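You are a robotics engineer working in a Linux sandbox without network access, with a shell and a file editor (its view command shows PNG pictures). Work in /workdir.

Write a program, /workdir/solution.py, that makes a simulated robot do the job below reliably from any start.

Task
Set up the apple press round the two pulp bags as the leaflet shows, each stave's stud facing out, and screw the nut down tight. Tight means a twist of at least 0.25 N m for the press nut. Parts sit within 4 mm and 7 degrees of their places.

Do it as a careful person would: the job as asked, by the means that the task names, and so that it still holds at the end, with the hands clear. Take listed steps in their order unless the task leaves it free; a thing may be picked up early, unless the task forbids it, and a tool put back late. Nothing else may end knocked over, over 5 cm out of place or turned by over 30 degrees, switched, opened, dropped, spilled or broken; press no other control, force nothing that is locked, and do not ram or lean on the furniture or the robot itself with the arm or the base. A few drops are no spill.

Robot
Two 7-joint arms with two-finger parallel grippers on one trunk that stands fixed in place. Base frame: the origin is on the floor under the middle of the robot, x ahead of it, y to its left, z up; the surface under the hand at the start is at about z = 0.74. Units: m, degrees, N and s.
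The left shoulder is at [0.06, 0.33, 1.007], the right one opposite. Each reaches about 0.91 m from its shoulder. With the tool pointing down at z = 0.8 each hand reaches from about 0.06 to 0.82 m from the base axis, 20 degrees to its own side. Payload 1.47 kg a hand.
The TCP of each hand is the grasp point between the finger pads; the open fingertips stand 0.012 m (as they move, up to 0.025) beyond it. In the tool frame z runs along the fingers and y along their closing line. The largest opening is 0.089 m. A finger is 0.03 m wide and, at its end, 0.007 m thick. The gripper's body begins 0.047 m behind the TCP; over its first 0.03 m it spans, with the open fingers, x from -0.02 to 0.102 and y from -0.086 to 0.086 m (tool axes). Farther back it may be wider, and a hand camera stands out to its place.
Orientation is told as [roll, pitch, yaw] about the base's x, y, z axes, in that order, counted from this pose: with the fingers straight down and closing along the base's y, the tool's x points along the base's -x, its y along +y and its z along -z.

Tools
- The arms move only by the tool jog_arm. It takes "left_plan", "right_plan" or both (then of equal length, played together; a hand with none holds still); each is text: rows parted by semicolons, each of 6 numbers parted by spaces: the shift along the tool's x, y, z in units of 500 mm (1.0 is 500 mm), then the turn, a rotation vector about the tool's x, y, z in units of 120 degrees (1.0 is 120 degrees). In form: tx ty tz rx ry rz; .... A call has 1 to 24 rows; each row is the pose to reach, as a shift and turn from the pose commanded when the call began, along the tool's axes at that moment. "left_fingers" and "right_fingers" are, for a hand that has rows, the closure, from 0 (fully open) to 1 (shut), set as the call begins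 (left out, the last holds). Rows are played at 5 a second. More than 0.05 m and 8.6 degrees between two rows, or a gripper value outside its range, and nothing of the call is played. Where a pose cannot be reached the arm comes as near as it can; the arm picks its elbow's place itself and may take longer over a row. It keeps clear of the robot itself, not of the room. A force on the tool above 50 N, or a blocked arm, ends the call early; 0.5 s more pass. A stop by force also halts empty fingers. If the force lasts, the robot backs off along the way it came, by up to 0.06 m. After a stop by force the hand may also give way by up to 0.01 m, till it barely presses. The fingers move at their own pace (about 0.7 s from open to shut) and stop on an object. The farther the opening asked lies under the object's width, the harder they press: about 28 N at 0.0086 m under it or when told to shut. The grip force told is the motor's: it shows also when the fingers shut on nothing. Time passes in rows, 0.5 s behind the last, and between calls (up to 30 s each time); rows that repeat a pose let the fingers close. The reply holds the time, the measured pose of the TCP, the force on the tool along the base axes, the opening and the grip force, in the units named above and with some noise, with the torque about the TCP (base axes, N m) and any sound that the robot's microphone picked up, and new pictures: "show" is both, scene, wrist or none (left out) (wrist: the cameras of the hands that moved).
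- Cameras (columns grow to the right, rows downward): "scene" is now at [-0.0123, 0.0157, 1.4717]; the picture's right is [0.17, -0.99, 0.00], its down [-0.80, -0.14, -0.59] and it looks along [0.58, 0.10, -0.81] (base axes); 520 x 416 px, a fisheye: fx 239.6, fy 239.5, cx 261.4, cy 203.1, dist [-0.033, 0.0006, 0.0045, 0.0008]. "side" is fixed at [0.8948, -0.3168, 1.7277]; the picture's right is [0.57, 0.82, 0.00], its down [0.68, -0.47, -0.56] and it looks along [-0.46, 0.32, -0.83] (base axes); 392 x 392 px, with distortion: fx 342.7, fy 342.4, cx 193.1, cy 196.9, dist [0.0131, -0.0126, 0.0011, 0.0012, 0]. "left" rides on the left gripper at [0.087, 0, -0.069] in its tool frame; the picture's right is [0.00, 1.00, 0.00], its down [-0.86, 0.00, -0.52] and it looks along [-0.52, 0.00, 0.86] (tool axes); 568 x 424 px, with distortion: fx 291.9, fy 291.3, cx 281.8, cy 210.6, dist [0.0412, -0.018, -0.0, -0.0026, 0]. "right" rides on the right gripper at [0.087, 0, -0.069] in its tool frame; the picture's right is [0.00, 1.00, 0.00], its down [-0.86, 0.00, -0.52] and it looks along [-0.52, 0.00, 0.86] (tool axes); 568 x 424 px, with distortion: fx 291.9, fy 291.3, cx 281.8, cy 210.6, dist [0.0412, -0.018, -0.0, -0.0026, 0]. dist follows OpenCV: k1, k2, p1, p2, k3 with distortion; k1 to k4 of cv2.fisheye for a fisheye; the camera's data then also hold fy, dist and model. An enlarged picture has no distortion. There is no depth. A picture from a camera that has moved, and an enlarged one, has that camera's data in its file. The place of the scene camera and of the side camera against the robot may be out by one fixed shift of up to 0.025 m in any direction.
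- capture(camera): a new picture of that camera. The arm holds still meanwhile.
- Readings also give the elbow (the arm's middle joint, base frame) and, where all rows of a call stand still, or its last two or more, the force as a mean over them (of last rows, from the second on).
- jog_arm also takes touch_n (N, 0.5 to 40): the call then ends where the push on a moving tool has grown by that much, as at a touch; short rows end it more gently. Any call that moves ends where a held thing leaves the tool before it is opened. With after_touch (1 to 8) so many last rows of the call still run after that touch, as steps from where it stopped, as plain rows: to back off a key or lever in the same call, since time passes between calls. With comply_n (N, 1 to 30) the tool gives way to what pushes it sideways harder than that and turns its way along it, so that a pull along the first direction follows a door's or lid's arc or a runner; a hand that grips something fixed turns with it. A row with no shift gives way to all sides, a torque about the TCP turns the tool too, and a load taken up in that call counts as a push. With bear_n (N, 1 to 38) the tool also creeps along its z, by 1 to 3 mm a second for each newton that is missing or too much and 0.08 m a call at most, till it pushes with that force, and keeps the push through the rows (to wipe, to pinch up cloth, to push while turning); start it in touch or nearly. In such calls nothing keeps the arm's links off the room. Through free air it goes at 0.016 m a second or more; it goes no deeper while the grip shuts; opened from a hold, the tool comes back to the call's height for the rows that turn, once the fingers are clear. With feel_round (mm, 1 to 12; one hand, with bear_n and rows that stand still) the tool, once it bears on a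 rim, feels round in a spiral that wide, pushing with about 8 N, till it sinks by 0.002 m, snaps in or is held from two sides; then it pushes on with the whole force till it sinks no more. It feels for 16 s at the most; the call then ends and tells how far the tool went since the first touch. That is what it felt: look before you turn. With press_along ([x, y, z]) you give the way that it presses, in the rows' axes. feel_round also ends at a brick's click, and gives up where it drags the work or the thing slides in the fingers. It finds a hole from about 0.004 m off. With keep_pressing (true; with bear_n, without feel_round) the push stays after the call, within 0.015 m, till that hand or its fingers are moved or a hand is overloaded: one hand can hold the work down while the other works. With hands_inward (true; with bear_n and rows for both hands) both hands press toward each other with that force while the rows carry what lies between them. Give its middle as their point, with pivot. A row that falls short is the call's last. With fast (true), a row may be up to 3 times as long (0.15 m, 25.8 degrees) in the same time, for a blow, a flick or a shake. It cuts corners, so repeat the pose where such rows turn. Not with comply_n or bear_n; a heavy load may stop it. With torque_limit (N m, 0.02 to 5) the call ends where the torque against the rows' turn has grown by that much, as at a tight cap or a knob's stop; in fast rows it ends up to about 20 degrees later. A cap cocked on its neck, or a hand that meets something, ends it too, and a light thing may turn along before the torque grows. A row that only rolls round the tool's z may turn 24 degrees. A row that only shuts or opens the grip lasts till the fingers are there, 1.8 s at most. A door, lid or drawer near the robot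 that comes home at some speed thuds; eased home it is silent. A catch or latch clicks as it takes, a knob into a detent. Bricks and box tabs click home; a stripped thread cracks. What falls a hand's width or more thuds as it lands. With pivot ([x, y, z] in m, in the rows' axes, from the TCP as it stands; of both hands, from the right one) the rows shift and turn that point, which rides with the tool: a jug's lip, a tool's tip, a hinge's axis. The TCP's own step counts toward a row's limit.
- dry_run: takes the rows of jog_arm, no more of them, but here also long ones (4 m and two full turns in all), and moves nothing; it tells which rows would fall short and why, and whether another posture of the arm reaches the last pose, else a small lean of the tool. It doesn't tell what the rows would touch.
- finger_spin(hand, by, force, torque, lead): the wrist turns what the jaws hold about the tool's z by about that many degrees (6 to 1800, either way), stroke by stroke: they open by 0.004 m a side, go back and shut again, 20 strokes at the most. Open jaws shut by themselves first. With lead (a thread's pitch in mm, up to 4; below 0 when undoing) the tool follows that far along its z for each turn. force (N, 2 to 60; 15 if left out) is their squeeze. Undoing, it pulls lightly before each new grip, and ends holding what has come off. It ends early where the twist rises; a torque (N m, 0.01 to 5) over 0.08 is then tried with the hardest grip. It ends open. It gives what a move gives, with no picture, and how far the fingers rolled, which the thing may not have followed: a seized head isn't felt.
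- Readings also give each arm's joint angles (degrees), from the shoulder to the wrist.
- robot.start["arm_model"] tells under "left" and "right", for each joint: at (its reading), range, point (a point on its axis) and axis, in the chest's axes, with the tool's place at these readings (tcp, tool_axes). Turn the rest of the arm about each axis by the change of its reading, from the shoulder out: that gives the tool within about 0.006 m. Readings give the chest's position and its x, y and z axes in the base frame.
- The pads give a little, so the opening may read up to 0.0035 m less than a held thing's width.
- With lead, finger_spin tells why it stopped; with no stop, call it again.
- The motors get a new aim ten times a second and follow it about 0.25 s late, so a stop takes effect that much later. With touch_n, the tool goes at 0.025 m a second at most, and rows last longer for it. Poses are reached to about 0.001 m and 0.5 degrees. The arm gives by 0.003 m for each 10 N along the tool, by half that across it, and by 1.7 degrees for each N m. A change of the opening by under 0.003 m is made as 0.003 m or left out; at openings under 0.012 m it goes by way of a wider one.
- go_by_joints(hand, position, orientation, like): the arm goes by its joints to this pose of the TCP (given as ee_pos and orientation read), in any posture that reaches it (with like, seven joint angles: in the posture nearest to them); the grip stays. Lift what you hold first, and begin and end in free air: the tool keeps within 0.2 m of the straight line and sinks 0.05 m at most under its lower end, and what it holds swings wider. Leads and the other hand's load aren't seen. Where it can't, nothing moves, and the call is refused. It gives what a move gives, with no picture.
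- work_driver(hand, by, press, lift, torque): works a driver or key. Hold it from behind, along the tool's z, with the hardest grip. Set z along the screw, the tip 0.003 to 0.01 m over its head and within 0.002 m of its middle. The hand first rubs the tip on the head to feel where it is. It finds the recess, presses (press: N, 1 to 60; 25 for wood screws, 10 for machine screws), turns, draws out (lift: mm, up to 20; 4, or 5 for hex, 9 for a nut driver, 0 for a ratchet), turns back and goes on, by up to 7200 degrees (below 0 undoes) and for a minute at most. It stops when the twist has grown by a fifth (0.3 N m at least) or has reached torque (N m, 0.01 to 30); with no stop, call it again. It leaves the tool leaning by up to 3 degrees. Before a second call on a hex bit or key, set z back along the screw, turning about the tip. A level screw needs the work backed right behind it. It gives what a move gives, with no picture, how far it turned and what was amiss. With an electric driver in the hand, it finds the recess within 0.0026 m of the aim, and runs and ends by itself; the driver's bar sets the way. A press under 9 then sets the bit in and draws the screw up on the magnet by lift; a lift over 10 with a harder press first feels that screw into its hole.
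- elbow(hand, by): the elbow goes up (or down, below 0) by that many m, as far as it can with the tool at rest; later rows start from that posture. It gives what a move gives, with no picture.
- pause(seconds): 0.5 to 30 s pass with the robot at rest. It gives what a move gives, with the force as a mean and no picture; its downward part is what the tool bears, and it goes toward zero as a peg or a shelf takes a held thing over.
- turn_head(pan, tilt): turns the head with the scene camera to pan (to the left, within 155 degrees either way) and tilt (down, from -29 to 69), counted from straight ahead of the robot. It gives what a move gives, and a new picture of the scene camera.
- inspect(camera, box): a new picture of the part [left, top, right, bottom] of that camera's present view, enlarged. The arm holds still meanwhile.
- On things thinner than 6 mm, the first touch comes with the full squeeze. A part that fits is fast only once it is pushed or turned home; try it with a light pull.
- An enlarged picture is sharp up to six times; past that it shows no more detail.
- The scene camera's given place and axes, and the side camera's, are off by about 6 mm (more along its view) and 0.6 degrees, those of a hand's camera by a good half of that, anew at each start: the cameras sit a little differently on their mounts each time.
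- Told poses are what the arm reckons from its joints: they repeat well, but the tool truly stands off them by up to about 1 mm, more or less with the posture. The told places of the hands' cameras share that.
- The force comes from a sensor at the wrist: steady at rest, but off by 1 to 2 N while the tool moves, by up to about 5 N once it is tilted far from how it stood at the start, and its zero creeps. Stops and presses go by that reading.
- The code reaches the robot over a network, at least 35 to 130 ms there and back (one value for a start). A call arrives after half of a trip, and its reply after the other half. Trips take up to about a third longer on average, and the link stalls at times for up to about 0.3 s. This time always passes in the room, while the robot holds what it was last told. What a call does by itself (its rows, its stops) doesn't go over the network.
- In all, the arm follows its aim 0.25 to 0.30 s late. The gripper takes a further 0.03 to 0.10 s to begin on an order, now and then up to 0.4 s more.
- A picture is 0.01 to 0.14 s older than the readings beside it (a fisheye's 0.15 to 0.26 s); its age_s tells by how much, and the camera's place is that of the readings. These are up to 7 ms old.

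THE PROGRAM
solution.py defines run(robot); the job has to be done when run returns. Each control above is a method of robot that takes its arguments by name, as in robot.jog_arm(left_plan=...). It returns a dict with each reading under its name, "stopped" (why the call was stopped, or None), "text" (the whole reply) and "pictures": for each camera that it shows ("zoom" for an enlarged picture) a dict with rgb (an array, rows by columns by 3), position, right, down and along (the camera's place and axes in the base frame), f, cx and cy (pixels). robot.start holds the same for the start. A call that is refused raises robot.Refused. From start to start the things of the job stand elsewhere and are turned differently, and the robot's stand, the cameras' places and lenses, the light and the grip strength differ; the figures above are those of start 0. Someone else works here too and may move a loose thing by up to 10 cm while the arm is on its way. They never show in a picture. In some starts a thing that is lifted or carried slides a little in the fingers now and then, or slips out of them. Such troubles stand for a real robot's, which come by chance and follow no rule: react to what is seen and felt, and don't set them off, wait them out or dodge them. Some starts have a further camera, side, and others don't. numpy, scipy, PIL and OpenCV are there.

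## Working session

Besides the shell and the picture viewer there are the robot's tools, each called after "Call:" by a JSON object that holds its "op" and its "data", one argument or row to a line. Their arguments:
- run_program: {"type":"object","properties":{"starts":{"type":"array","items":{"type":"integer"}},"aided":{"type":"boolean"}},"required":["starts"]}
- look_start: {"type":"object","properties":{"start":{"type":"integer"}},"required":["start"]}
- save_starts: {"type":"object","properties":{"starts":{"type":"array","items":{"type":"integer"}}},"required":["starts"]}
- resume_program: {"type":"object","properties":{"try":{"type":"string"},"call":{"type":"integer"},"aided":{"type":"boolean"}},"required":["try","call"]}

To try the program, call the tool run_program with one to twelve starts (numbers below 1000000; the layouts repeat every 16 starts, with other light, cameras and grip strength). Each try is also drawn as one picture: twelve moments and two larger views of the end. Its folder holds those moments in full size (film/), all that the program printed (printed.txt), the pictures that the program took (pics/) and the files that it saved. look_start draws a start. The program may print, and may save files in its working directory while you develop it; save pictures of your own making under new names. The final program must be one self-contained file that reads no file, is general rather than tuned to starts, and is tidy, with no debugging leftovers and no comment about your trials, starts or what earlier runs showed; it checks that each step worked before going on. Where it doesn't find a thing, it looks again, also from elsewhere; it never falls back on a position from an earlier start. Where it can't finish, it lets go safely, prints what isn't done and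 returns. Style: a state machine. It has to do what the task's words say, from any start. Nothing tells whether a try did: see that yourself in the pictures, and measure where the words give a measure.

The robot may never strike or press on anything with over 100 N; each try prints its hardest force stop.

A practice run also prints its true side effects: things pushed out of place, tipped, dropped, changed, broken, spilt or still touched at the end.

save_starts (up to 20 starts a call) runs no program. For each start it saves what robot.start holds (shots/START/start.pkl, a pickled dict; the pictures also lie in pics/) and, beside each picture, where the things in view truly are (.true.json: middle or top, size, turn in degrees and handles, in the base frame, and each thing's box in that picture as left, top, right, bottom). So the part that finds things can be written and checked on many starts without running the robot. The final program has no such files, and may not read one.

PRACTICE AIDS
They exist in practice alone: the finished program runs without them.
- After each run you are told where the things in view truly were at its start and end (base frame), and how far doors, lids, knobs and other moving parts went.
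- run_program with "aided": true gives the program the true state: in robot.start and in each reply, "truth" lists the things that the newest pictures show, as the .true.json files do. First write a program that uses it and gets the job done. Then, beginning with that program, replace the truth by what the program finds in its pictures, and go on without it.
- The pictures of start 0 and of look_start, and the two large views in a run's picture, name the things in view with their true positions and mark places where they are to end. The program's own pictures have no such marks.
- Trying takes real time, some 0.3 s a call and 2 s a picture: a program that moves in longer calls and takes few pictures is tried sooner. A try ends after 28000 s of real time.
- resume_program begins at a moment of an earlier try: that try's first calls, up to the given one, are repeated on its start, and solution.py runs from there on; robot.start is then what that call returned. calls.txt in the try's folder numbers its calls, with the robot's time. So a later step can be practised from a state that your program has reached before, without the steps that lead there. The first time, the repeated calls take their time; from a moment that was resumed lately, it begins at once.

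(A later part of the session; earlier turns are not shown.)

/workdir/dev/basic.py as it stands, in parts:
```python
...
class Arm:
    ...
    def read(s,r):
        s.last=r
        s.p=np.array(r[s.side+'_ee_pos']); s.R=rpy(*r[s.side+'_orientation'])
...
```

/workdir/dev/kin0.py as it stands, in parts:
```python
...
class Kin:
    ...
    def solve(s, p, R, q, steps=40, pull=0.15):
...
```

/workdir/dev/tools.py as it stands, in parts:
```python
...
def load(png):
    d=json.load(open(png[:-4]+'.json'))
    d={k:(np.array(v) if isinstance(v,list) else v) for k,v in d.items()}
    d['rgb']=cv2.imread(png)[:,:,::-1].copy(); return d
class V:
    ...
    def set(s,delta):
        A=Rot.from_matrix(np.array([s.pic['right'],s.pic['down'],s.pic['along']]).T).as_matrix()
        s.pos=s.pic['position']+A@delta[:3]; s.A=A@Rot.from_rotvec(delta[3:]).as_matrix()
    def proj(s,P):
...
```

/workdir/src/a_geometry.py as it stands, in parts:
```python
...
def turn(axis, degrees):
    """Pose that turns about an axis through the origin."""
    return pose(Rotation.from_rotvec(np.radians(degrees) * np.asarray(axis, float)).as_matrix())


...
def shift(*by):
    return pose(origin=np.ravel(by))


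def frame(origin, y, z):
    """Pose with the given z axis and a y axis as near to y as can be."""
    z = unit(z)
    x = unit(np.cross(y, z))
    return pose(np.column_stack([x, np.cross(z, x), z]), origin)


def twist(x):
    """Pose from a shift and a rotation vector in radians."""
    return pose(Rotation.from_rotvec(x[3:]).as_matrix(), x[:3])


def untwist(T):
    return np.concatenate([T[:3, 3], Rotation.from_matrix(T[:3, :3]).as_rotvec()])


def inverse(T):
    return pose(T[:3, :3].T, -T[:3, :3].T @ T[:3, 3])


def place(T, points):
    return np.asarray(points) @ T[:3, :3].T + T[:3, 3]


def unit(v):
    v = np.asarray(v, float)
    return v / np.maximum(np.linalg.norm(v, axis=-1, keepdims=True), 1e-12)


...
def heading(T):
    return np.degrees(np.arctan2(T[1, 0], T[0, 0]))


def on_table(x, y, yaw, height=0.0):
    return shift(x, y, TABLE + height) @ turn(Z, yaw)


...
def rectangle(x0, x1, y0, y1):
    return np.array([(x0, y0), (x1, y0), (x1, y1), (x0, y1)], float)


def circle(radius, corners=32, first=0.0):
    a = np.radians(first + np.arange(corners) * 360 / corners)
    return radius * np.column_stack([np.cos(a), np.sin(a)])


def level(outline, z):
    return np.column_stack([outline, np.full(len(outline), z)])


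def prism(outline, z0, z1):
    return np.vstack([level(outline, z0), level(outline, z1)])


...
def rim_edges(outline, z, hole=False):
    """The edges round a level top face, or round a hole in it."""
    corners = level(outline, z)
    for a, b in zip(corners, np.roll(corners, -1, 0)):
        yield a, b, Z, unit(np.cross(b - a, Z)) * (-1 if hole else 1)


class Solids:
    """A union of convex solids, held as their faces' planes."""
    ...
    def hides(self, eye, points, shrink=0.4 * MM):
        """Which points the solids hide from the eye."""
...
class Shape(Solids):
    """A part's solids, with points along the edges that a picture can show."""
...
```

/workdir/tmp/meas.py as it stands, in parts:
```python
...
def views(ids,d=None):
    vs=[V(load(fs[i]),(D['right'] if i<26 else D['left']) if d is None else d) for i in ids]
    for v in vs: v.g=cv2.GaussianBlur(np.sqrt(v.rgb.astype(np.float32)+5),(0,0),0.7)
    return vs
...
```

Call:
{"op": "run_program", "data": {
  "starts": [20,21,22,23,24,25,26,27,28,29,30,31]
}}

```text
start 20: the program ran to its end; ended at 64 s after 42 calls; force stops 0; side effects: none; picture: runs/007_start20/film.png
truly, at the start (base frame, m): pulp bag middle [0.352, 0.297, 0.784], turned 85.0 degrees; half plate middle [0.305, 0.436, 0.761], turned 65.0 degrees; pulp bag middle [0.345, 0.216, 0.784], turned -95.0 degrees; half plate middle [0.33, -0.469, 0.761], turned -78.0 degrees; stave middle [0.428, 0.372, 0.749], turned 12.0 degrees; stave middle [0.601, 0.168, 0.746], turned -33.0 degrees; stave middle [0.599, 0.227, 0.747], turned -33.0 degrees; stave middle [0.473, 0.421, 0.746], turned -9.0 degrees; stave middle [0.614, 0.393, 0.753], turned 74.0 degrees; stave middle [0.46, -0.467, 0.746], turned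 -35.0 degrees; stave middle [0.615, -0.453, 0.746], turned 150.0 degrees; stave middle [0.65, -0.19, 0.748], turned 157.0 degrees; stave middle [0.456, -0.365, 0.746], turned -134.0 degrees; stave middle [0.676, -0.3, 0.746], turned 20.0 degrees; press hoop middle [0.365, -0.257, 0.748], turned -13.0 degrees; bridge block middle [0.255, 0.098, 0.752], turned 76.0 degrees
truly, at the end (base frame, m): pulp bag middle [0.352, 0.297, 0.784], turned 85.0 degrees; half plate middle [0.305, 0.436, 0.761], turned 65.0 degrees; pulp bag middle [0.345, 0.216, 0.784], turned -95.0 degrees; half plate middle [0.33, -0.469, 0.761], turned -78.0 degrees; stave middle [0.428, 0.372, 0.749], turned 12.0 degrees; stave middle [0.601, 0.168, 0.746], turned -33.0 degrees; stave middle [0.599, 0.227, 0.747], turned -33.0 degrees; stave middle [0.473, 0.421, 0.746], turned -9.0 degrees; stave middle [0.614, 0.393, 0.753], turned 74.0 degrees; stave middle [0.46, -0.467, 0.746], turned -35.0 degrees; stave middle [0.615, -0.453, 0.746], turned 150.0 degrees; stave middle [0.65, -0.19, 0.748], turned 157.0 degrees; stave middle [0.456, -0.365, 0.746], turned -134.0 degrees; stave middle [0.676, -0.3, 0.746], turned 20.0 degrees; press hoop middle [0.365, -0.257, 0.748], turned -13.0 degrees; bridge block middle [0.255, 0.098, 0.752], turned 76.0 degrees
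[0.48716411 0.00096351 0.79      ]
right goj [0.329 0.065 0.992] c 0.6 [ 59.   5.  17. 116. -48.  77. 134.] dq 11.5 move 238.0 dt 5.7 err [-0.3  0.6  0. ] None
left goj [ 0.329 -0.063  0.992] c 0.6 [ 58.   4.  18. 116. -48.  77. 134.] dq 12.6 move 237.0 dt 5.7 err [ 0.4 -0.3  0. ] None

start 21: the program ran to its end; ended at 64 s after 42 calls; force stops 0; side effects: none; picture: runs/007_start21/film.png
truly, at the start (base frame, m): pulp bag middle [0.37, 0.376, 0.784], turned 90.0 degrees; half plate middle [0.351, 0.566, 0.761], turned -85.0 degrees; pulp bag middle [0.37, 0.294, 0.784], turned -90.0 degrees; half plate middle [0.382, -0.378, 0.761], turned 162.0 degrees; stave middle [0.475, 0.46, 0.746], turned 153.0 degrees; stave middle [0.48, 0.396, 0.747], turned 154.0 degrees; stave middle [0.608, 0.453, 0.746], turned 168.0 degrees; stave middle [0.569, 0.228, 0.746], turned 154.0 degrees; stave middle [0.292, 0.514, 0.746], turned -111.0 degrees; stave middle [0.491, -0.363, 0.746], turned 1.0 degrees; stave middle [0.319, 0.059, 0.746], turned -82.0 degrees; stave middle [0.308, 0.004, 0.796], turned -59.0 degrees; stave middle [0.374, -0.272, 0.746], turned -91.0 degrees; stave middle [0.632, -0.052, 0.746], turned -107.0 degrees; press hoop middle [0.402, -0.138, 0.748], turned -89.0 degrees; bridge block middle [0.265, 0.174, 0.752], turned 96.0 degrees
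truly, at the end (base frame, m): pulp bag middle [0.37, 0.376, 0.784], turned 90.0 degrees; half plate middle [0.351, 0.566, 0.761], turned -85.0 degrees; pulp bag middle [0.37, 0.294, 0.784], turned -90.0 degrees; half plate middle [0.382, -0.378, 0.761], turned 162.0 degrees; stave middle [0.475, 0.46, 0.746], turned 153.0 degrees; stave middle [0.48, 0.396, 0.747], turned 154.0 degrees; stave middle [0.608, 0.453, 0.746], turned 168.0 degrees; stave middle [0.569, 0.228, 0.746], turned 154.0 degrees; stave middle [0.292, 0.514, 0.746], turned -111.0 degrees; stave middle [0.491, -0.363, 0.746], turned 1.0 degrees; stave middle [0.319, 0.059, 0.746], turned -82.0 degrees; stave middle [0.308, 0.004, 0.796], turned -59.0 degrees; stave middle [0.374, -0.272, 0.746], turned -91.0 degrees; stave middle [0.632, -0.052, 0.746], turned -107.0 degrees; press hoop middle [0.402, -0.138, 0.748], turned -89.0 degrees; bridge block middle [0.265, 0.174, 0.752], turned 96.0 degrees
[0.48281112 0.10264436 0.79      ]

start 22: the program ran to its end; ended at 63 s after 42 calls; force stops 0; side effects: none; picture: runs/007_start22/film.png
truly, at the start (base frame, m): pulp bag middle [0.42, 0.376, 0.784], turned 90.0 degrees; half plate middle [0.418, 0.563, 0.761], turned -166.0 degrees; pulp bag middle [0.42, 0.294, 0.784], turned -90.0 degrees; half plate middle [0.412, -0.337, 0.761], turned -17.0 degrees; stave middle [0.554, 0.546, 0.746], turned 131.0 degrees; stave middle [0.654, 0.528, 0.746], turned -153.0 degrees; stave middle [0.682, 0.435, 0.746], turned 82.0 degrees; stave middle [0.487, 0.23, 0.746], turned 138.0 degrees; stave middle [0.652, 0.361, 0.746], turned -27.0 degrees; stave middle [0.508, -0.375, 0.746], turned -137.0 degrees; stave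 middle [0.687, -0.242, 0.746], turned 179.0 degrees; stave middle [0.424, -0.042, 0.754], turned -179.0 degrees; stave middle [0.64, -0.074, 0.746], turned 18.0 degrees; stave middle [0.379, -0.239, 0.746], turned 59.0 degrees; press hoop middle [0.435, -0.135, 0.748], turned 0.0 degrees; bridge block middle [0.325, 0.15, 0.752], turned -147.0 degrees
truly, at the end (base frame, m): pulp bag middle [0.42, 0.376, 0.784], turned 90.0 degrees; half plate middle [0.418, 0.563, 0.761], turned -166.0 degrees; pulp bag middle [0.42, 0.294, 0.784], turned -90.0 degrees; half plate middle [0.412, -0.337, 0.761], turned -17.0 degrees; stave middle [0.554, 0.546, 0.746], turned 131.0 degrees; stave middle [0.654, 0.528, 0.746], turned -153.0 degrees; stave middle [0.682, 0.435, 0.746], turned 82.0 degrees; stave middle [0.487, 0.23, 0.746], turned 138.0 degrees; stave middle [0.652, 0.361, 0.746], turned -27.0 degrees; stave middle [0.508, -0.375, 0.746], turned -137.0 degrees; stave middle [0.687, -0.242, 0.746], turned 179.0 degrees; stave middle [0.424, -0.042, 0.754], turned -179.0 degrees; stave middle [0.64, -0.074, 0.746], turned 18.0 degrees; stave middle [0.379, -0.239, 0.746], turned 59.0 degrees; press hoop middle [0.435, -0.135, 0.748], turned 0.0 degrees; bridge block middle [0.325, 0.15, 0.752], turned -147.0 degrees
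[0.53573537 0.09714808 0.79      ]

start 23: the program ran to its end; ended at 60 s after 42 calls; force stops 0; side effects: none; picture: runs/007_start23/film.png
truly, at the start (base frame, m): pulp bag middle [0.374, 0.24, 0.784], turned 87.0 degrees; half plate middle [0.382, 0.429, 0.761], turned 172.0 degrees; pulp bag middle [0.37, 0.159, 0.784], turned -93.0 degrees; half plate middle [0.324, -0.478, 0.761], turned -172.0 degrees; stave middle [0.676, 0.328, 0.796], turned 15.0 degrees; stave middle [0.287, 0.255, 0.749], turned -15.0 degrees; stave middle [0.455, 0.134, 0.746], turned 169.0 degrees; stave middle [0.544, 0.426, 0.746], turned -95.0 degrees; stave middle [0.623, 0.132, 0.746], turned -171.0 degrees; stave middle [0.629, -0.173, 0.746], turned -113.0 degrees; stave middle [0.54, -0.411, 0.746], turned 170.0 degrees; stave middle [0.436, -0.506, 0.746], turned 38.0 degrees; stave middle [0.675, -0.276, 0.746], turned -162.0 degrees; stave middle [0.475, -0.412, 0.746], turned -18.0 degrees; press hoop middle [0.431, -0.289, 0.748], turned 2.0 degrees; bridge block middle [0.357, 0.045, 0.752], turned -100.0 degrees
truly, at the end (base frame, m): pulp bag middle [0.374, 0.24, 0.784], turned 87.0 degrees; half plate middle [0.382, 0.429, 0.761], turned 172.0 degrees; pulp bag middle [0.37, 0.159, 0.784], turned -93.0 degrees; half plate middle [0.324, -0.478, 0.761], turned -172.0 degrees; stave middle [0.676, 0.328, 0.796], turned 15.0 degrees; stave middle [0.287, 0.255, 0.749], turned -15.0 degrees; stave middle [0.455, 0.134, 0.746], turned 169.0 degrees; stave middle [0.544, 0.426, 0.746], turned -95.0 degrees; stave middle [0.623, 0.132, 0.746], turned -171.0 degrees; stave middle [0.629, -0.173, 0.746], turned -113.0 degrees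; stave middle [0.54, -0.411, 0.746], turned 170.0 degrees; stave middle [0.436, -0.506, 0.746], turned 38.0 degrees; stave middle [0.675, -0.276, 0.746], turned -162.0 degrees; stave middle [0.475, -0.412, 0.746], turned -18.0 degrees; press hoop middle [0.431, -0.289, 0.748], turned 2.0 degrees; bridge block middle [0.357, 0.045, 0.752], turned -100.0 degrees
[ 0.53605413 -0.05184162  0.79      ]
right goj [0.378 0.012 0.992] c 0.6 [ 50.  -2.  16. 124. -50.  69. 130.] dq 9.6 move 237.0 dt 5.6 err [ 0.   0.5 -0.3] None

start 24: the program ran to its end; ended at 59 s after 42 calls; force stops 0; side effects: none; picture: runs/007_start24/film.png
truly, at the start (base frame, m): pulp bag middle [0.42, 0.226, 0.784], turned 90.0 degrees; half plate middle [0.465, 0.405, 0.761], turned 131.0 degrees; pulp bag middle [0.42, 0.144, 0.784], turned -90.0 degrees; half plate middle [0.426, -0.529, 0.761], turned 175.0 degrees; stave middle [0.618, 0.376, 0.746], turned 67.0 degrees; stave middle [0.361, 0.373, 0.746], turned 33.0 degrees; stave middle [0.336, 0.243, 0.751], turned 17.0 degrees; stave middle [0.394, 0.082, 0.746], turned -100.0 degrees; stave middle [0.361, 0.295, 0.751], turned 45.0 degrees; stave middle [0.617, -0.447, 0.764], turned -104.0 degrees; stave middle [0.555, -0.523, 0.746], turned 8.0 degrees; stave middle [0.641, -0.207, 0.746], turned 36.0 degrees; stave middle [0.443, -0.386, 0.748], turned 63.0 degrees; stave middle [0.724, -0.416, 0.746], turned 142.0 degrees; press hoop middle [0.401, -0.264, 0.748], turned 3.0 degrees; bridge block middle [0.345, 0.01, 0.752], turned -90.0 degrees
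truly, at the end (base frame, m): pulp bag middle [0.42, 0.226, 0.784], turned 90.0 degrees; half plate middle [0.465, 0.405, 0.761], turned 131.0 degrees; pulp bag middle [0.42, 0.144, 0.784], turned -90.0 degrees; half plate middle [0.426, -0.529, 0.761], turned 175.0 degrees; stave middle [0.618, 0.376, 0.746], turned 67.0 degrees; stave middle [0.361, 0.373, 0.746], turned 33.0 degrees; stave middle [0.336, 0.243, 0.751], turned 17.0 degrees; stave middle [0.394, 0.082, 0.746], turned -100.0 degrees; stave middle [0.361, 0.295, 0.751], turned 45.0 degrees; stave middle [0.617, -0.447, 0.764], turned -104.0 degrees; stave middle [0.555, -0.523, 0.746], turned 8.0 degrees; stave middle [0.641, -0.207, 0.746], turned 36.0 degrees; stave middle [0.443, -0.386, 0.748], turned 63.0 degrees; stave middle [0.724, -0.416, 0.746], turned 142.0 degrees; press hoop middle [0.401, -0.264, 0.748], turned 3.0 degrees; bridge block middle [0.345, 0.01, 0.752], turned -90.0 degrees
[ 0.5394648  -0.05268493  0.79      ]
right goj [0.381 0.011 0.992] c 0.6 [ 48.  -2.  18. 124. -50.  69. 129.] dq 12.0 move 236.0 dt 5.5 err [0.1 0.5 0.1] None

start 25: the program ran to its end; ended at 62 s after 42 calls; force stops 0; side effects: none; picture: runs/007_start25/film.png
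truly, at the start (base frame, m): pulp bag middle [0.43, 0.265, 0.784], turned 94.0 degrees; half plate middle [0.448, 0.443, 0.761], turned -4.0 degrees; pulp bag middle [0.436, 0.184, 0.784], turned -86.0 degrees; half plate middle [0.392, -0.563, 0.761], turned -49.0 degrees; stave middle [0.648, 0.366, 0.746], turned 81.0 degrees; stave middle [0.668, 0.32, 0.747], turned -82.0 degrees; stave middle [0.319, 0.129, 0.746], turned 176.0 degrees; stave middle [0.382, 0.394, 0.746], turned -118.0 degrees; stave middle [0.531, 0.09, 0.746], turned -5.0 degrees; stave middle [0.308, -0.106, 0.752], turned 65.0 degrees; stave middle [0.308, -0.261, 0.752], turned -83.0 degrees; stave middle [0.657, -0.402, 0.749], turned 76.0 degrees; stave middle [0.425, -0.438, 0.746], turned -80.0 degrees; stave middle [0.553, -0.511, 0.746], turned 144.0 degrees; press hoop middle [0.429, -0.277, 0.748], turned 9.0 degrees; bridge block middle [0.34, 0.053, 0.752], turned -176.0 degrees
truly, at the end (base frame, m): pulp bag middle [0.43, 0.265, 0.784], turned 94.0 degrees; half plate middle [0.448, 0.443, 0.761], turned -4.0 degrees; pulp bag middle [0.436, 0.184, 0.784], turned -86.0 degrees; half plate middle [0.392, -0.563, 0.761], turned -49.0 degrees; stave middle [0.648, 0.366, 0.746], turned 81.0 degrees; stave middle [0.668, 0.32, 0.747], turned -82.0 degrees; stave middle [0.319, 0.129, 0.746], turned 176.0 degrees; stave middle [0.382, 0.394, 0.746], turned -118.0 degrees; stave middle [0.531, 0.09, 0.746], turned -5.0 degrees; stave middle [0.308, -0.106, 0.752], turned 65.0 degrees; stave middle [0.308, -0.261, 0.752], turned -83.0 degrees; stave middle [0.657, -0.402, 0.749], turned 76.0 degrees; stave middle [0.425, -0.438, 0.746], turned -80.0 degrees; stave middle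 [0.553, -0.511, 0.746], turned 144.0 degrees; press hoop middle [0.429, -0.277, 0.748], turned 9.0 degrees; bridge block middle [0.34, 0.053, 0.752], turned -176.0 degrees
[ 0.5394229  -0.04920975  0.79      ]
right goj [0.381 0.015 0.992] c 0.6 [ 49.  -1.  17. 123. -50.  69. 129.] dq 11.0 move 236.0 dt 5.7 err [-0.4  0.2  0. ] None

start 26: the program ran to its end; ended at 62 s after 42 calls; force stops 0; side effects: none; picture: runs/007_start26/film.png
truly, at the start (base frame, m): pulp bag middle [0.37, 0.376, 0.784], turned 90.0 degrees; half plate middle [0.373, 0.615, 0.761], turned 113.0 degrees; pulp bag middle [0.37, 0.294, 0.784], turned -90.0 degrees; half plate middle [0.437, -0.329, 0.761], turned -86.0 degrees; stave middle [0.439, 0.239, 0.746], turned -81.0 degrees; stave middle [0.485, 0.469, 0.747], turned 145.0 degrees; stave middle [0.402, 0.541, 0.746], turned -4.0 degrees; stave middle [0.291, 0.483, 0.746], turned -8.0 degrees; stave middle [0.609, 0.241, 0.746], turned 16.0 degrees; stave middle [0.317, -0.03, 0.746], turned 21.0 degrees; stave middle [0.415, -0.405, 0.746], turned 118.0 degrees; stave middle [0.636, -0.287, 0.746], turned 26.0 degrees; stave middle [0.492, -0.385, 0.746], turned -30.0 degrees; stave middle [0.585, -0.152, 0.746], turned -2.0 degrees; press hoop middle [0.382, -0.164, 0.748], turned 88.0 degrees; bridge block middle [0.297, 0.165, 0.752], turned -66.0 degrees
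truly, at the end (base frame, m): pulp bag middle [0.37, 0.376, 0.784], turned 90.0 degrees; half plate middle [0.373, 0.615, 0.761], turned 113.0 degrees; pulp bag middle [0.37, 0.294, 0.784], turned -90.0 degrees; half plate middle [0.437, -0.329, 0.761], turned -86.0 degrees; stave middle [0.439, 0.239, 0.746], turned -81.0 degrees; stave middle [0.485, 0.469, 0.747], turned 145.0 degrees; stave middle [0.402, 0.541, 0.746], turned -4.0 degrees; stave middle [0.291, 0.483, 0.746], turned -8.0 degrees; stave middle [0.609, 0.241, 0.746], turned 16.0 degrees; stave middle [0.317, -0.03, 0.746], turned 21.0 degrees; stave middle [0.415, -0.405, 0.746], turned 118.0 degrees; stave middle [0.636, -0.287, 0.746], turned 26.0 degrees; stave middle [0.492, -0.385, 0.746], turned -30.0 degrees; stave middle [0.585, -0.152, 0.746], turned -2.0 degrees; press hoop middle [0.382, -0.164, 0.748], turned 88.0 degrees; bridge block middle [0.297, 0.165, 0.752], turned -66.0 degrees
[0.48680404 0.09867307 0.79      ]

start 27: the program ran to its end; ended at 61 s after 42 calls; force stops 0; side effects: none; picture: runs/007_start27/film.png
truly, at the start (base frame, m): pulp bag middle [0.383, 0.302, 0.784], turned 84.0 degrees; half plate middle [0.54, 0.483, 0.761], turned -5.0 degrees; pulp bag middle [0.375, 0.221, 0.784], turned -96.0 degrees; half plate middle [0.481, -0.476, 0.761], turned -174.0 degrees; stave middle [0.381, 0.448, 0.746], turned -153.0 degrees; stave middle [0.403, 0.489, 0.746], turned 21.0 degrees; stave middle [0.631, 0.402, 0.748], turned 23.0 degrees; stave middle [0.525, 0.15, 0.746], turned -24.0 degrees; stave middle [0.641, 0.285, 0.746], turned -14.0 degrees; stave middle [0.639, -0.193, 0.747], turned -13.0 degrees; stave middle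 [0.655, -0.419, 0.746], turned -25.0 degrees; stave middle [0.384, -0.46, 0.746], turned 56.0 degrees; stave middle [0.389, -0.527, 0.746], turned 71.0 degrees; stave middle [0.669, -0.254, 0.746], turned 170.0 degrees; press hoop middle [0.427, -0.242, 0.748], turned 12.0 degrees; bridge block middle [0.33, 0.086, 0.752], turned -33.0 degrees
truly, at the end (base frame, m): pulp bag middle [0.383, 0.302, 0.784], turned 84.0 degrees; half plate middle [0.54, 0.483, 0.761], turned -5.0 degrees; pulp bag middle [0.375, 0.221, 0.784], turned -96.0 degrees; half plate middle [0.481, -0.476, 0.761], turned -174.0 degrees; stave middle [0.381, 0.448, 0.746], turned -153.0 degrees; stave middle [0.403, 0.489, 0.746], turned 21.0 degrees; stave middle [0.631, 0.402, 0.748], turned 23.0 degrees; stave middle [0.525, 0.15, 0.746], turned -24.0 degrees; stave middle [0.641, 0.285, 0.746], turned -14.0 degrees; stave middle [0.639, -0.193, 0.747], turned -13.0 degrees; stave middle [0.655, -0.419, 0.746], turned -25.0 degrees; stave middle [0.384, -0.46, 0.746], turned 56.0 degrees; stave middle [0.389, -0.527, 0.746], turned 71.0 degrees; stave middle [0.669, -0.254, 0.746], turned 170.0 degrees; press hoop middle [0.427, -0.242, 0.748], turned 12.0 degrees; bridge block middle [0.33, 0.086, 0.752], turned -33.0 degrees
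left goj [0.56  0.144 1.103] c 0.0 [16.  8.  7. 87. -5. 82. 22.] dq 5.5 move 33.0 dt 1.5 err [-1.   0.4 -0.6] None
[0.53619478 0.00218242 0.79      ]
right goj [0.378 0.066 0.992] c 0.6 [ 61.   7.   9. 113. -50.  73. 130.] dq 5.1 move 233.0 dt 5.5 err [0.2 0.  0. ] None

start 28: the program ran to its end; ended at 60 s after 42 calls; force stops 0; side effects: none; picture: runs/007_start28/film.png
truly, at the start (base frame, m): pulp bag middle [0.39, 0.289, 0.784], turned 89.0 degrees; half plate middle [0.35, 0.485, 0.761], turned 26.0 degrees; pulp bag middle [0.388, 0.208, 0.784], turned -91.0 degrees; half plate middle [0.335, -0.458, 0.761], turned -56.0 degrees; stave middle [0.5, 0.364, 0.746], turned 173.0 degrees; stave middle [0.585, 0.435, 0.746], turned 54.0 degrees; stave middle [0.494, 0.247, 0.754], turned 142.0 degrees; stave middle [0.498, 0.139, 0.777], turned 171.0 degrees; stave middle [0.3, 0.309, 0.749], turned -25.0 degrees; stave middle [0.602, -0.296, 0.746], turned 161.0 degrees; stave middle [0.558, -0.139, 0.768], turned 93.0 degrees; stave middle [0.465, -0.466, 0.746], turned -170.0 degrees; stave middle [0.529, -0.381, 0.796], turned 179.0 degrees; stave middle [0.618, -0.164, 0.748], turned 165.0 degrees; press hoop middle [0.353, -0.263, 0.748], turned 0.0 degrees; bridge block middle [0.262, 0.063, 0.752], turned -90.0 degrees
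truly, at the end (base frame, m): pulp bag middle [0.39, 0.289, 0.784], turned 89.0 degrees; half plate middle [0.35, 0.485, 0.761], turned 26.0 degrees; pulp bag middle [0.388, 0.208, 0.784], turned -91.0 degrees; half plate middle [0.335, -0.458, 0.761], turned -56.0 degrees; stave middle [0.5, 0.364, 0.746], turned 173.0 degrees; stave middle [0.585, 0.435, 0.746], turned 54.0 degrees; stave middle [0.494, 0.247, 0.754], turned 142.0 degrees; stave middle [0.498, 0.139, 0.777], turned 171.0 degrees; stave middle [0.3, 0.309, 0.749], turned -25.0 degrees; stave middle [0.602, -0.296, 0.746], turned 161.0 degrees; stave middle [0.558, -0.139, 0.768], turned 93.0 degrees; stave middle [0.465, -0.466, 0.746], turned -170.0 degrees; stave middle [0.529, -0.381, 0.796], turned 179.0 degrees; stave middle [0.618, -0.164, 0.748], turned 165.0 degrees; press hoop middle [0.353, -0.263, 0.748], turned 0.0 degrees; bridge block middle [0.262, 0.063, 0.752], turned -90.0 degrees
[ 0.48473899 -0.00743852  0.79      ]
right goj [ 0.52  -0.107  1.047] c 0.2 [  16.    7.   -3.   99.   30.   80. -104.] dq 5.2 move 142.0 dt 3.7 err [ 0.5 -0.3  0. ] None
right goj [0.326 0.056 0.992] c 0.6 [ 57.   3.  19. 118. -48.  77. 135.] dq 13.2 move 239.0 dt 5.6 err [-0.4  0.5 -0.4] None

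start 29: the program ran to its end; ended at 58 s after 42 calls; force stops 0; side effects: none; picture: runs/007_start29/film.png
truly, at the start (base frame, m): pulp bag middle [0.395, 0.294, 0.784], turned 77.0 degrees; half plate middle [0.346, 0.463, 0.761], turned 77.0 degrees; pulp bag middle [0.376, 0.214, 0.784], turned -103.0 degrees; half plate middle [0.446, -0.491, 0.761], turned 11.0 degrees; stave middle [0.6, 0.454, 0.746], turned 44.0 degrees; stave middle [0.641, 0.439, 0.796], turned -45.0 degrees; stave middle [0.621, 0.022, 0.746], turned -28.0 degrees; stave middle [0.615, 0.336, 0.746], turned 177.0 degrees; stave middle [0.29, 0.016, 0.746], turned -110.0 degrees; stave middle [0.614, -0.314, 0.746], turned -176.0 degrees; stave middle [0.329, -0.345, 0.746], turned -38.0 degrees; stave middle [0.609, -0.15, 0.746], turned -17.0 degrees; stave middle [0.604, -0.453, 0.748], turned 15.0 degrees; stave middle [0.396, -0.338, 0.752], turned -24.0 degrees; press hoop middle [0.39, -0.229, 0.748], turned -6.0 degrees; bridge block middle [0.28, 0.094, 0.752], turned 90.0 degrees
truly, at the end (base frame, m): pulp bag middle [0.395, 0.294, 0.784], turned 77.0 degrees; half plate middle [0.346, 0.463, 0.761], turned 77.0 degrees; pulp bag middle [0.376, 0.214, 0.784], turned -103.0 degrees; half plate middle [0.446, -0.491, 0.761], turned 11.0 degrees; stave middle [0.6, 0.454, 0.746], turned 44.0 degrees; stave middle [0.641, 0.439, 0.796], turned -45.0 degrees; stave middle [0.621, 0.022, 0.746], turned -28.0 degrees; stave middle [0.615, 0.336, 0.746], turned 177.0 degrees; stave middle [0.29, 0.016, 0.746], turned -110.0 degrees; stave middle [0.614, -0.314, 0.746], turned -176.0 degrees; stave middle [0.329, -0.345, 0.746], turned -38.0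 degrees; stave middle [0.609, -0.15, 0.746], turned -17.0 degrees; stave middle [0.604, -0.453, 0.748], turned 15.0 degrees; stave middle [0.396, -0.338, 0.752], turned -24.0 degrees; press hoop middle [0.39, -0.229, 0.748], turned -6.0 degrees; bridge block middle [0.28, 0.094, 0.752], turned 90.0 degrees
[ 0.48452799 -0.00266837  0.79      ]
right goj [ 0.519 -0.102  1.047] c 0.2 [  16.    7.   -3.   99.   30.   79. -104.] dq 5.1 move 142.0 dt 3.6 err [ 0.1 -0.2  0. ] None
right goj [0.326 0.061 0.992] c 0.6 [ 58.   4.  18. 116. -48.  77. 134.] dq 12.2 move 238.0 dt 5.6 err [0.  0.3 0.1] None
left goj [ 0.326 -0.066  0.992] c 0.6 [ 59.   5.  17. 115. -48.  77. 135.] dq 11.6 move 238.0 dt 5.5 err [ 0.1 -0.5  0.1] None

start 30: the program ran to its end; ended at 64 s after 42 calls; force stops 0; side effects: none; picture: runs/007_start30/film.png
truly, at the start (base frame, m): pulp bag middle [0.37, 0.276, 0.784], turned 90.0 degrees; half plate middle [0.334, 0.468, 0.761], turned 163.0 degrees; pulp bag middle [0.37, 0.194, 0.784], turned -90.0 degrees; half plate middle [0.386, -0.415, 0.761], turned 126.0 degrees; stave middle [0.276, 0.187, 0.746], turned 168.0 degrees; stave middle [0.457, 0.327, 0.746], turned -5.0 degrees; stave middle [0.57, 0.471, 0.746], turned -2.0 degrees; stave middle [0.659, 0.341, 0.748], turned -118.0 degrees; stave middle [0.501, 0.462, 0.746], turned -29.0 degrees; stave middle [0.505, -0.135, 0.746], turned 115.0 degrees; stave middle [0.251, -0.229, 0.746], turned -175.0 degrees; stave middle [0.586, -0.09, 0.746], turned 170.0 degrees; stave middle [0.617, -0.359, 0.746], turned -124.0 degrees; stave middle [0.55, -0.438, 0.746], turned 123.0 degrees; press hoop middle [0.385, -0.235, 0.748], turned 0.0 degrees; bridge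 block middle [0.286, 0.021, 0.752], turned 53.0 degrees
truly, at the end (base frame, m): pulp bag middle [0.37, 0.276, 0.784], turned 90.0 degrees; half plate middle [0.334, 0.468, 0.761], turned 163.0 degrees; pulp bag middle [0.37, 0.194, 0.784], turned -90.0 degrees; half plate middle [0.386, -0.415, 0.761], turned 126.0 degrees; stave middle [0.276, 0.187, 0.746], turned 168.0 degrees; stave middle [0.457, 0.327, 0.746], turned -5.0 degrees; stave middle [0.57, 0.471, 0.746], turned -2.0 degrees; stave middle [0.659, 0.341, 0.748], turned -118.0 degrees; stave middle [0.501, 0.462, 0.746], turned -29.0 degrees; stave middle [0.505, -0.135, 0.746], turned 115.0 degrees; stave middle [0.251, -0.229, 0.746], turned -175.0 degrees; stave middle [0.586, -0.09, 0.746], turned 170.0 degrees; stave middle [0.617, -0.359, 0.746], turned -124.0 degrees; stave middle [0.55, -0.438, 0.746], turned 123.0 degrees; press hoop middle [0.385, -0.235, 0.748], turned 0.0 degrees; bridge block middle [0.286, 0.021, 0.752], turned 53.0 degrees
[ 4.86655560e-01 -8.63426195e-05  7.90000000e-01]
right goj [0.328 0.064 0.992] c 0.6 [ 58.   4.  18. 116. -48.  77. 135.] dq 12.3 move 238.0 dt 5.8 err [ 0.6 -0.   0.6] None
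left goj [ 0.328 -0.064  0.992] c 0.6 [ 59.   4.  18. 116. -48.  77. 135.] dq 11.9 move 238.0 dt 5.7 err [-0.4  0.1  0. ] None

start 31: the program ran to its end; ended at 60 s after 42 calls; force stops 0; side effects: none; picture: runs/007_start31/film.png
truly, at the start (base frame, m): pulp bag middle [0.472, 0.213, 0.784], turned 85.0 degrees; half plate middle [0.508, 0.381, 0.761], turned 12.0 degrees; pulp bag middle [0.465, 0.132, 0.784], turned -95.0 degrees; half plate middle [0.456, -0.541, 0.761], turned -144.0 degrees; stave middle [0.367, 0.16, 0.749], turned -162.0 degrees; stave middle [0.631, 0.342, 0.746], turned -125.0 degrees; stave middle [0.413, 0.337, 0.746], turned 148.0 degrees; stave middle [0.34, 0.103, 0.745], turned 58.0 degrees; stave middle [0.715, -0.139, 0.746], turned -12.0 degrees; stave middle [0.425, -0.187, 0.746], turned 155.0 degrees; stave middle [0.54, -0.478, 0.746], turned -39.0 degrees; stave middle [0.544, -0.4, 0.748], turned 106.0 degrees; stave middle [0.689, -0.413, 0.748], turned 16.0 degrees; stave middle [0.595, -0.368, 0.796], turned -20.0 degrees; press hoop middle [0.442, -0.328, 0.748], turned -24.0 degrees; bridge block middle [0.378, 0.005, 0.752], turned -95.0 degrees
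truly, at the end (base frame, m): pulp bag middle [0.472, 0.213, 0.784], turned 85.0 degrees; half plate middle [0.508, 0.381, 0.761], turned 12.0 degrees; pulp bag middle [0.465, 0.132, 0.784], turned -95.0 degrees; half plate middle [0.456, -0.541, 0.761], turned -144.0 degrees; stave middle [0.367, 0.16, 0.749], turned -162.0 degrees; stave middle [0.631, 0.342, 0.746], turned -125.0 degrees; stave middle [0.413, 0.337, 0.746], turned 148.0 degrees; stave middle [0.34, 0.103, 0.745], turned 58.0 degrees; stave middle [0.715, -0.139, 0.746], turned -12.0 degrees; stave middle [0.425, -0.187, 0.746], turned 155.0 degrees; stave middle [0.54, -0.478, 0.746], turned -39.0 degrees; stave middle [0.544, -0.4, 0.748], turned 106.0 degrees; stave middle [0.689, -0.413, 0.748], turned 16.0 degrees; stave middle [0.595, -0.368, 0.796], turned -20.0 degrees; press hoop middle [0.442, -0.328, 0.748], turned -24.0 degrees; bridge block middle [0.378, 0.005, 0.752], turned -95.0 degrees
[ 0.57905044 -0.05421986  0.79      ]
right goj [0.421 0.01  0.992] c 0.6 [ 50.   1.  11. 121. -52.  66. 127.] dq 5.6 move 232.0 dt 5.6 err [0.3 0.6 0.3] None
```

```bash
cd /workdir; cat > src/c_views.py <<'E'


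# ---------------------------------------------------------------- pictures and edge fitting

class Camera:
    """What has been learnt about one camera: how it truly sits, and how it shows colours."""

    def __init__(self):
        self.mount = np.eye(4)
        self.tints = np.eye(3)


class View:
    """One picture without distortion, with the camera that took it."""

    def __init__(self, picture, camera, tool=None, opening=None):
        self.camera, self.tool, self.opening = camera, tool, opening
        self.f, self.centre = picture['f'], np.array([picture['cx'], picture['cy']])
        self.rgb = picture['rgb']
        self.size = np.array(self.rgb.shape[1::-1])
        if 'dist' in picture:
            given = np.array([[self.f, 0, self.centre[0]], [0, picture['fy'], self.centre[1]], [0, 0, 1]])
            square = given.copy()
            square[1, 1] = self.f
            maps = cv2.initUndistortRectifyMap(given, np.asarray(picture['dist']), None, square,
                                               tuple(map(int, self.size)), cv2.CV_32FC1)
            self.rgb = cv2.remap(self.rgb, *maps, cv2.INTER_CUBIC, borderMode=cv2.BORDER_REPLICATE)
        axes = np.column_stack([picture['right'], picture['down'], picture['along']])
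        self.told = pose(Rotation.from_matrix(axes).as_matrix(), picture['position'])
        self.smooth = cv2.GaussianBlur(self.rgb.astype(np.float32), (0, 0), 0.6)

    @property
    def pose(self):
        return self.told @ self.camera.mount

    def project(self, points):
        """Pixels and depths of points in the base frame."""
        q = place(inverse(self.pose), points)
        return q[..., :2] / np.maximum(q[..., 2:], 1e-3) * self.f + self.centre, q[..., 2]

    def shows(self, points, border=3, blockers=()):
        """Which points are in the picture, and not behind the own fingers or a blocker."""
        pixels, depth = self.project(points)
        seen = (depth > 0.02) & (pixels > border).all(-1) & (pixels < self.size - 1 - border).all(-1)
        if self.tool is not None:
            blockers = [(fingers(self.opening), self.tool), *blockers]
        eye = self.pose[:3, 3]
        for solids, T in blockers:
            rays, to_middle = unit(points - eye), place(T, solids.middle) - eye
            near = seen & (np.linalg.norm(np.cross(rays, to_middle), axis=-1) < solids.radius)
            if near.any():
                seen[near] = ~solids.hides(place(inverse(T), eye), place(inverse(T), points[near]))
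        return seen


def sample(image, pixels):
    pixels = pixels.astype(np.float32)
    return cv2.remap(image, pixels[..., 0], pixels[..., 1], cv2.INTER_LINEAR,
                     borderMode=cv2.BORDER_REPLICATE)


def find_edges(view, pixels, along, reach):
    """For each pixel, the offset across `along` to the best edge within reach, and its contrast."""
    step = max(0.5, reach / 10)
    offsets = step * np.arange(-np.ceil(reach / step) - 2, np.ceil(reach / step) + 3)
    across = along[:, ::-1] * [-1, 1]
    line = pixels[:, None] + offsets[:, None] * across[:, None]
    colour = sum(sample(view.smooth, line + s * along[:, None]) for s in (-1.5, 0, 1.5)) / 3
    change = colour[:, 2:] - colour[:, :-2]
    grey = change.mean(2, keepdims=True)
    slope = np.sqrt(grey[..., 0] ** 2 + 3 * ((change - grey) ** 2).sum(2))
    slope /= colour.mean((1, 2))[:, None] + 25
    before, peak, after = slope[:, :-2], slope[:, 1:-1], slope[:, 2:]
    offsets = offsets[2:-2]
    merit = np.sqrt(peak) * (peak >= before) * (peak > after) * np.exp(-0.8 * (offsets / reach) ** 2)
    i, k = np.arange(len(pixels)), merit.argmax(1)
    bend = np.minimum(before[i, k] - 2 * peak[i, k] + after[i, k], -1e-9)
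    offset = offsets[k] + step * np.clip((before[i, k] - after[i, k]) / (2 * bend), -0.5, 0.5)
    return offset, peak[i, k] * (merit[i, k] > 0)


def visible_edges(shape, T, view, blockers):
    """Which of the shape's edge points a view should show."""
    eye = place(inverse(T), view.pose[:3, 3])
    sight = unit(eye - shape.points)
    one, other = (sight * shape.normals).sum(1), (sight * shape.others).sum(1)
    seen = (np.maximum(one, other) > 0.12) & (shape.sharp | (np.minimum(one, other) < 0))
    seen &= abs((sight * shape.tangents).sum(1)) < 0.93
    if seen.any():
        seen[seen] = ~shape.hides(eye, shape.points[seen])
        seen[seen] = view.shows(place(T, shape.points[seen]), 5, blockers)
    return seen


class Match:
    """How the edges in one view lie against a shape's edges, as weighted linear equations.

    `rows @ x = gaps` asks for the twist x of the shape, in its own frame, that closes the gaps.
    """

    def __init__(self, shape, T, view, reach, seen):
        points, tangents = shape.points[seen], shape.tangents[seen]
        pixels, depth = view.project(place(T, points))
        along = unit(view.project(place(T, points + 0.1 * MM * tangents))[0] - pixels)
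        pixel = np.median(depth) / view.f
        reach = max(reach, 1.5 * pixel)
        offset, contrast = find_edges(view, pixels, along, reach / pixel)
        across = along[:, ::-1] * [-1, 1]
        slant = (across * (pixels - view.centre)).sum(1) / view.f
        normal = np.column_stack([across, -slant]) @ (inverse(T) @ view.pose)[:3, :3].T
        self.rows = np.hstack([normal, np.cross(points, normal)])
        self.gaps = offset * depth / view.f
        clear = np.clip((contrast - 0.02) / 0.06, 0, 1)
        self.scale = max(0.5 * pixel, 0.3 * reach)
        self.trust = clear / (1.5 * pixel + 0.4 * MM) ** 2
        self.agreement = clear * np.exp(-0.5 * (self.gaps / (0.6 * pixel + 0.3 * MM)) ** 2)


def solve_matches(matches, maps, spread, towards):
    """Robust least squares for unknowns x with a prior; `maps` give each match's twist from x."""
    rows = np.vstack([m.rows @ A for m, A in zip(matches, maps)])
    gaps, trust = (np.concatenate([getattr(m, k) for m in matches]) for k in ('gaps', 'trust'))
    scale = np.concatenate([np.full(len(m.gaps), m.scale) for m in matches])
    prior, x = spread ** -2.0, np.zeros(len(spread))
    for widen in (2.0, 1.4, 1.0, 1.0):
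        weight = trust / (1 + ((rows @ x - gaps) / (widen * scale)) ** 2) ** 2
        information = rows.T @ (rows * weight[:, None]) + np.diag(prior)
        x = np.linalg.solve(information, rows.T @ (weight * gaps) + prior * towards)
    return x, np.sqrt(np.diag(np.linalg.inv(information)))


def spread(x, y, z, about_x, about_y, about_z):
    """How far a pose may be out along and about its own axes (millimetres, degrees)."""
    return np.concatenate([np.array([x, y, z]) * MM, np.radians([about_x, about_y, about_z])]) + 1e-6


class Fit:
    """A shape's pose fitted to the edges in some views.

    `quality` is the share of the edges due to be seen that were found, and `doubt` what is left
    of the spread. Each view may be shifted a little, as the arm that carries it stands off.
    """

    def __init__(self, shape, guess, views, allowed, reaches=(4, 2.5, 1.5, 1), blockers=(), play=0.5):
        self.pose, self.quality, self.count, self.doubt = guess, 0.0, 0, allowed
        slips = np.zeros((len(views), 3))
        for k, reach in enumerate([*reaches, reaches[-1]]):
            if k in (0, len(reaches) - 1):
                seen = [visible_edges(shape, self.pose, view, blockers) for view in views]
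            used = [i for i in range(len(views)) if seen[i].sum() > 3]
            if not used:
                return
            matches = [Match(shape, self.pose @ shift(slips[i]), views[i], reach * MM, seen[i]) for i in used]
            maps = np.tile(np.eye(6, 6 + slips.size), (len(used), 1, 1))
            for A, i in zip(maps, used):
                A[:3, 6 + 3 * i:9 + 3 * i] = np.eye(3)
            spreads = np.concatenate([allowed, np.full(slips.size, play * MM)])
            towards = np.concatenate([untwist(inverse(self.pose) @ guess), -slips.ravel()])
            x, doubt = solve_matches(matches, maps, spreads, towards)
            self.pose, self.doubt = self.pose @ twist(x[:6]), doubt[:6]
            slips += x[6:].reshape(-1, 3)
        agreement = np.concatenate([m.agreement for m in matches])
        self.quality, self.count = agreement.mean(), len(agreement)


def adjoint(T):
    """Matrix that takes a twist in the frame T to the frame that T is given in."""
    A = np.kron(np.eye(2), T[:3, :3])
    A[:3, 3:] = np.cross(T[:3, 3], T[:3, :3].T).T
    return A


def calibrate(press, views):
    """Fits the mounts of the views' cameras and the press's pose together; gives pose and quality."""
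    cameras = list(dict.fromkeys(view.camera for view in views))
    first_slip = 6 + 6 * len(cameras)
    spreads = np.concatenate([spread(10, 10, 0.3, 0.02, 0.02, 5),
                              np.tile(spread(4, 4, 4, 0.4, 0.4, 0.4), len(cameras)),
                              np.tile(spread(0.5, 0.5, 0.5, 0.05, 0.05, 0.05), len(views))])
    state, guess = np.zeros(len(spreads)), press
    for reach in (6, 5, 4, 3, 2, 1.5, 1, 1):
        matches, maps = [], []
        for i, view in enumerate(views):
            mount, slip = 6 + 6 * cameras.index(view.camera), first_slip + 6 * i
            shown = press @ twist(state[slip:slip + 6])
            for shape, T, moves in ((PRESS, shown, (0, slip)), (FINGERTIPS, view.tool, ())):
                seen = visible_edges(shape, T, view, ())
                if seen.sum() > 3:
                    matches.append(Match(shape, T, view, reach * MM, seen))
                    maps.append(np.zeros((6, len(state))))
                    maps[-1][:, mount:mount + 6] = -adjoint(inverse(T) @ view.pose)
                    for column in moves:
                        maps[-1][:, column:column + 6] = np.eye(6)
        state += solve_matches(matches, maps, spreads, -state)[0]
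        press = guess @ twist(state[:6])
        for k, camera in enumerate(cameras):
            camera.mount = twist(state[6 + 6 * k:12 + 6 * k])
    return press, np.concatenate([m.agreement for m in matches]).mean()
E
cat > src/b_models.py <<'E'


def turned(points, degrees):
    """Points turned about the z axis."""
    n = points.shape[1]
    return points @ turn(Z, degrees)[:n, :n].T


def segment(radius, flat, corners=15):
    """Outline of the part of a disc beyond x = flat."""
    a = np.linspace(-1, 1, corners) * np.arccos(flat / radius)
    return radius * np.column_stack([np.cos(a), np.sin(a)])


def joined(*edge_lists):
    return [edge for edges in edge_lists for edge in edges]


# The press stands on the table with its spout towards -x; the other parts also have z up.
SOCKET_ANGLES = 18 + 36 * np.arange(10)
SOCKET_RADIUS, SOCKET_MOUTH, PRESS_FLOOR, SPINDLE_TOP = 62 * MM, 52 * MM, 36 * MM, 208 * MM


def press_shape():
    corner = 1 / np.cos(np.radians(18))
    edges = joined(
        *[rim_edges(turned(rectangle(56.7, 67.4, -15.3, 15.3), a), 52, hole=True) for a in SOCKET_ANGLES],
        rim_edges(circle(71.2 * corner, 10), 52), rim_edges(circle(53.3 * corner, 10), 52, hole=True),
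        rim_edges(circle(102.3, 48), 54), rim_edges(circle(98.1, 48), 54, hole=True),
        list(rim_edges(rectangle(-48, 48, -6, 6), 44))[::2], rim_edges(circle(4.1, 12), 208))
    spindle = np.vstack([prism(circle(7, 12), 30, 203), level(circle(4.1, 12), 208)])
    return Shape([spindle], edges)


PRESS = press_shape()


def fingers(opening):
    return FINGERS


FINGERS = Solids([box(-17, 17, 43, 60, -60, 15), box(-17, 17, -60, -43, -60, 15)])
FINGERTIPS = Shape([box(0, 1, 0, 1, -200, -199)], rim_edges(circle(5), -300))
E
cat > dev/lib.py <<'E'
import glob, sys, pickle, json, time
sys.path.insert(0,'/workdir/dev')
for f in sorted(glob.glob('/workdir/src/[a-y]_*.py')): exec(compile(open(f).read(),f,'exec'))
from tools import save, grid, load
R0=np.diag([-1.,1,-1])
def tool_of(r,side): return pose(Rotation.from_euler('xyz',r[side+'_orientation'],degrees=True).as_matrix()@R0,r[side+'_ee_pos'])
def load_rec(s):
    rec=pickle.load(open(glob.glob(f'/workdir/runs/00[67]_start{s}/rec.pkl')[0],'rb'))
    cams={'left':Camera(),'right':Camera()}; vs=[]
    for r in rec:
        v=View(r['pic'],cams[r['side']],tool_of(r['r'],r['side']),r['r'][r['side']+'_opening']); v.side=r['side']; v.tag=r['tag']; vs.append(v)
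    return cams,vs
def truth(s):
    th={}
    for f in glob.glob(f'/workdir/shots/{s%16}/pics/*.true.json'):
        for t in json.load(open(f))['things']: th[(t['name'],tuple(t['centre']))]=t
    return list(th.values())
def draw(im,view,shape,T,col=(0,255,255),scale=1,blockers=(),r=1.0):
    ok=visible_edges(shape,T,view,blockers)
    for p in view.project(place(T,shape.points[ok]))[0]:
        p=(p+.5)*scale-.5
        cv2.circle(im,(int(p[0]*16),int(p[1]*16)),int(16*r),col,-1,cv2.LINE_AA,4)
    return im
E
cat > tmp/cal.py <<'E'
import sys; sys.path.insert(0,'/workdir/dev')
from lib import *
import re
out={}
for s in range(16,32):
    cams,vs=load_rec(s)
    txt=open(glob.glob(f'/workdir/runs/00[67]_start{s}/printed.txt')[0]).read()
    C=[float(x) for x in [l for l in txt.split('\n') if l.startswith('[')][0].strip('[]').split()]
    pv=[v for v in vs if v.tag=='press']
    t=time.time()
    fits=[Fit(PRESS,on_table(C[0],C[1],y),pv,spread(10,10,.1,.01,.01,10),(10,6,4,2),play=4) for y in (-12,0,12)]
    f=max(fits,key=lambda f:f.quality)
    P,q=calibrate(f.pose,pv)
    print(s,(P[:3,3]*1000).round(1),round(heading(P),1),'q %.2f %.2f'%(f.quality,q),*[np.r_[untwist(c.mount)[:3]*1000,np.degrees(untwist(c.mount)[3:])].round(2) for c in cams.values()],'%.1fs'%(time.time()-t))
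    out[s]=(P,{k:c.mount for k,c in cams.items()})
pickle.dump(out,open('/workdir/tmp/cal.pkl','wb'))
E
python3 tmp/cal.py
```

```text
Traceback (most recent call last):
  File "/workdir/tmp/cal.py", line 6, in <module>
    cams,vs=load_rec(s)
            ~~~~~~~~^^^
  File "/workdir/dev/lib.py", line 11, in load_rec
    v=View(r['pic'],cams[r['side']],tool_of(r['r'],r['side']),r['r'][r['side']+'_opening']); v.side=r['side']; v.tag=r['tag']; vs.append(v)
                                    ~~~~~~~^^^^^^^^^^^^^^^^^^
  File "/workdir/dev/lib.py", line 6, in tool_of
    def tool_of(r,side): return pose(Rotation.from_euler('xyz',r[side+'_orientation'],degrees=True).as_matrix()@R0,r[side+'_ee_pos'])
                                                               ~^^^^^^^^^^^^^^^^^^^^^
KeyError: 'right_orientation'
```

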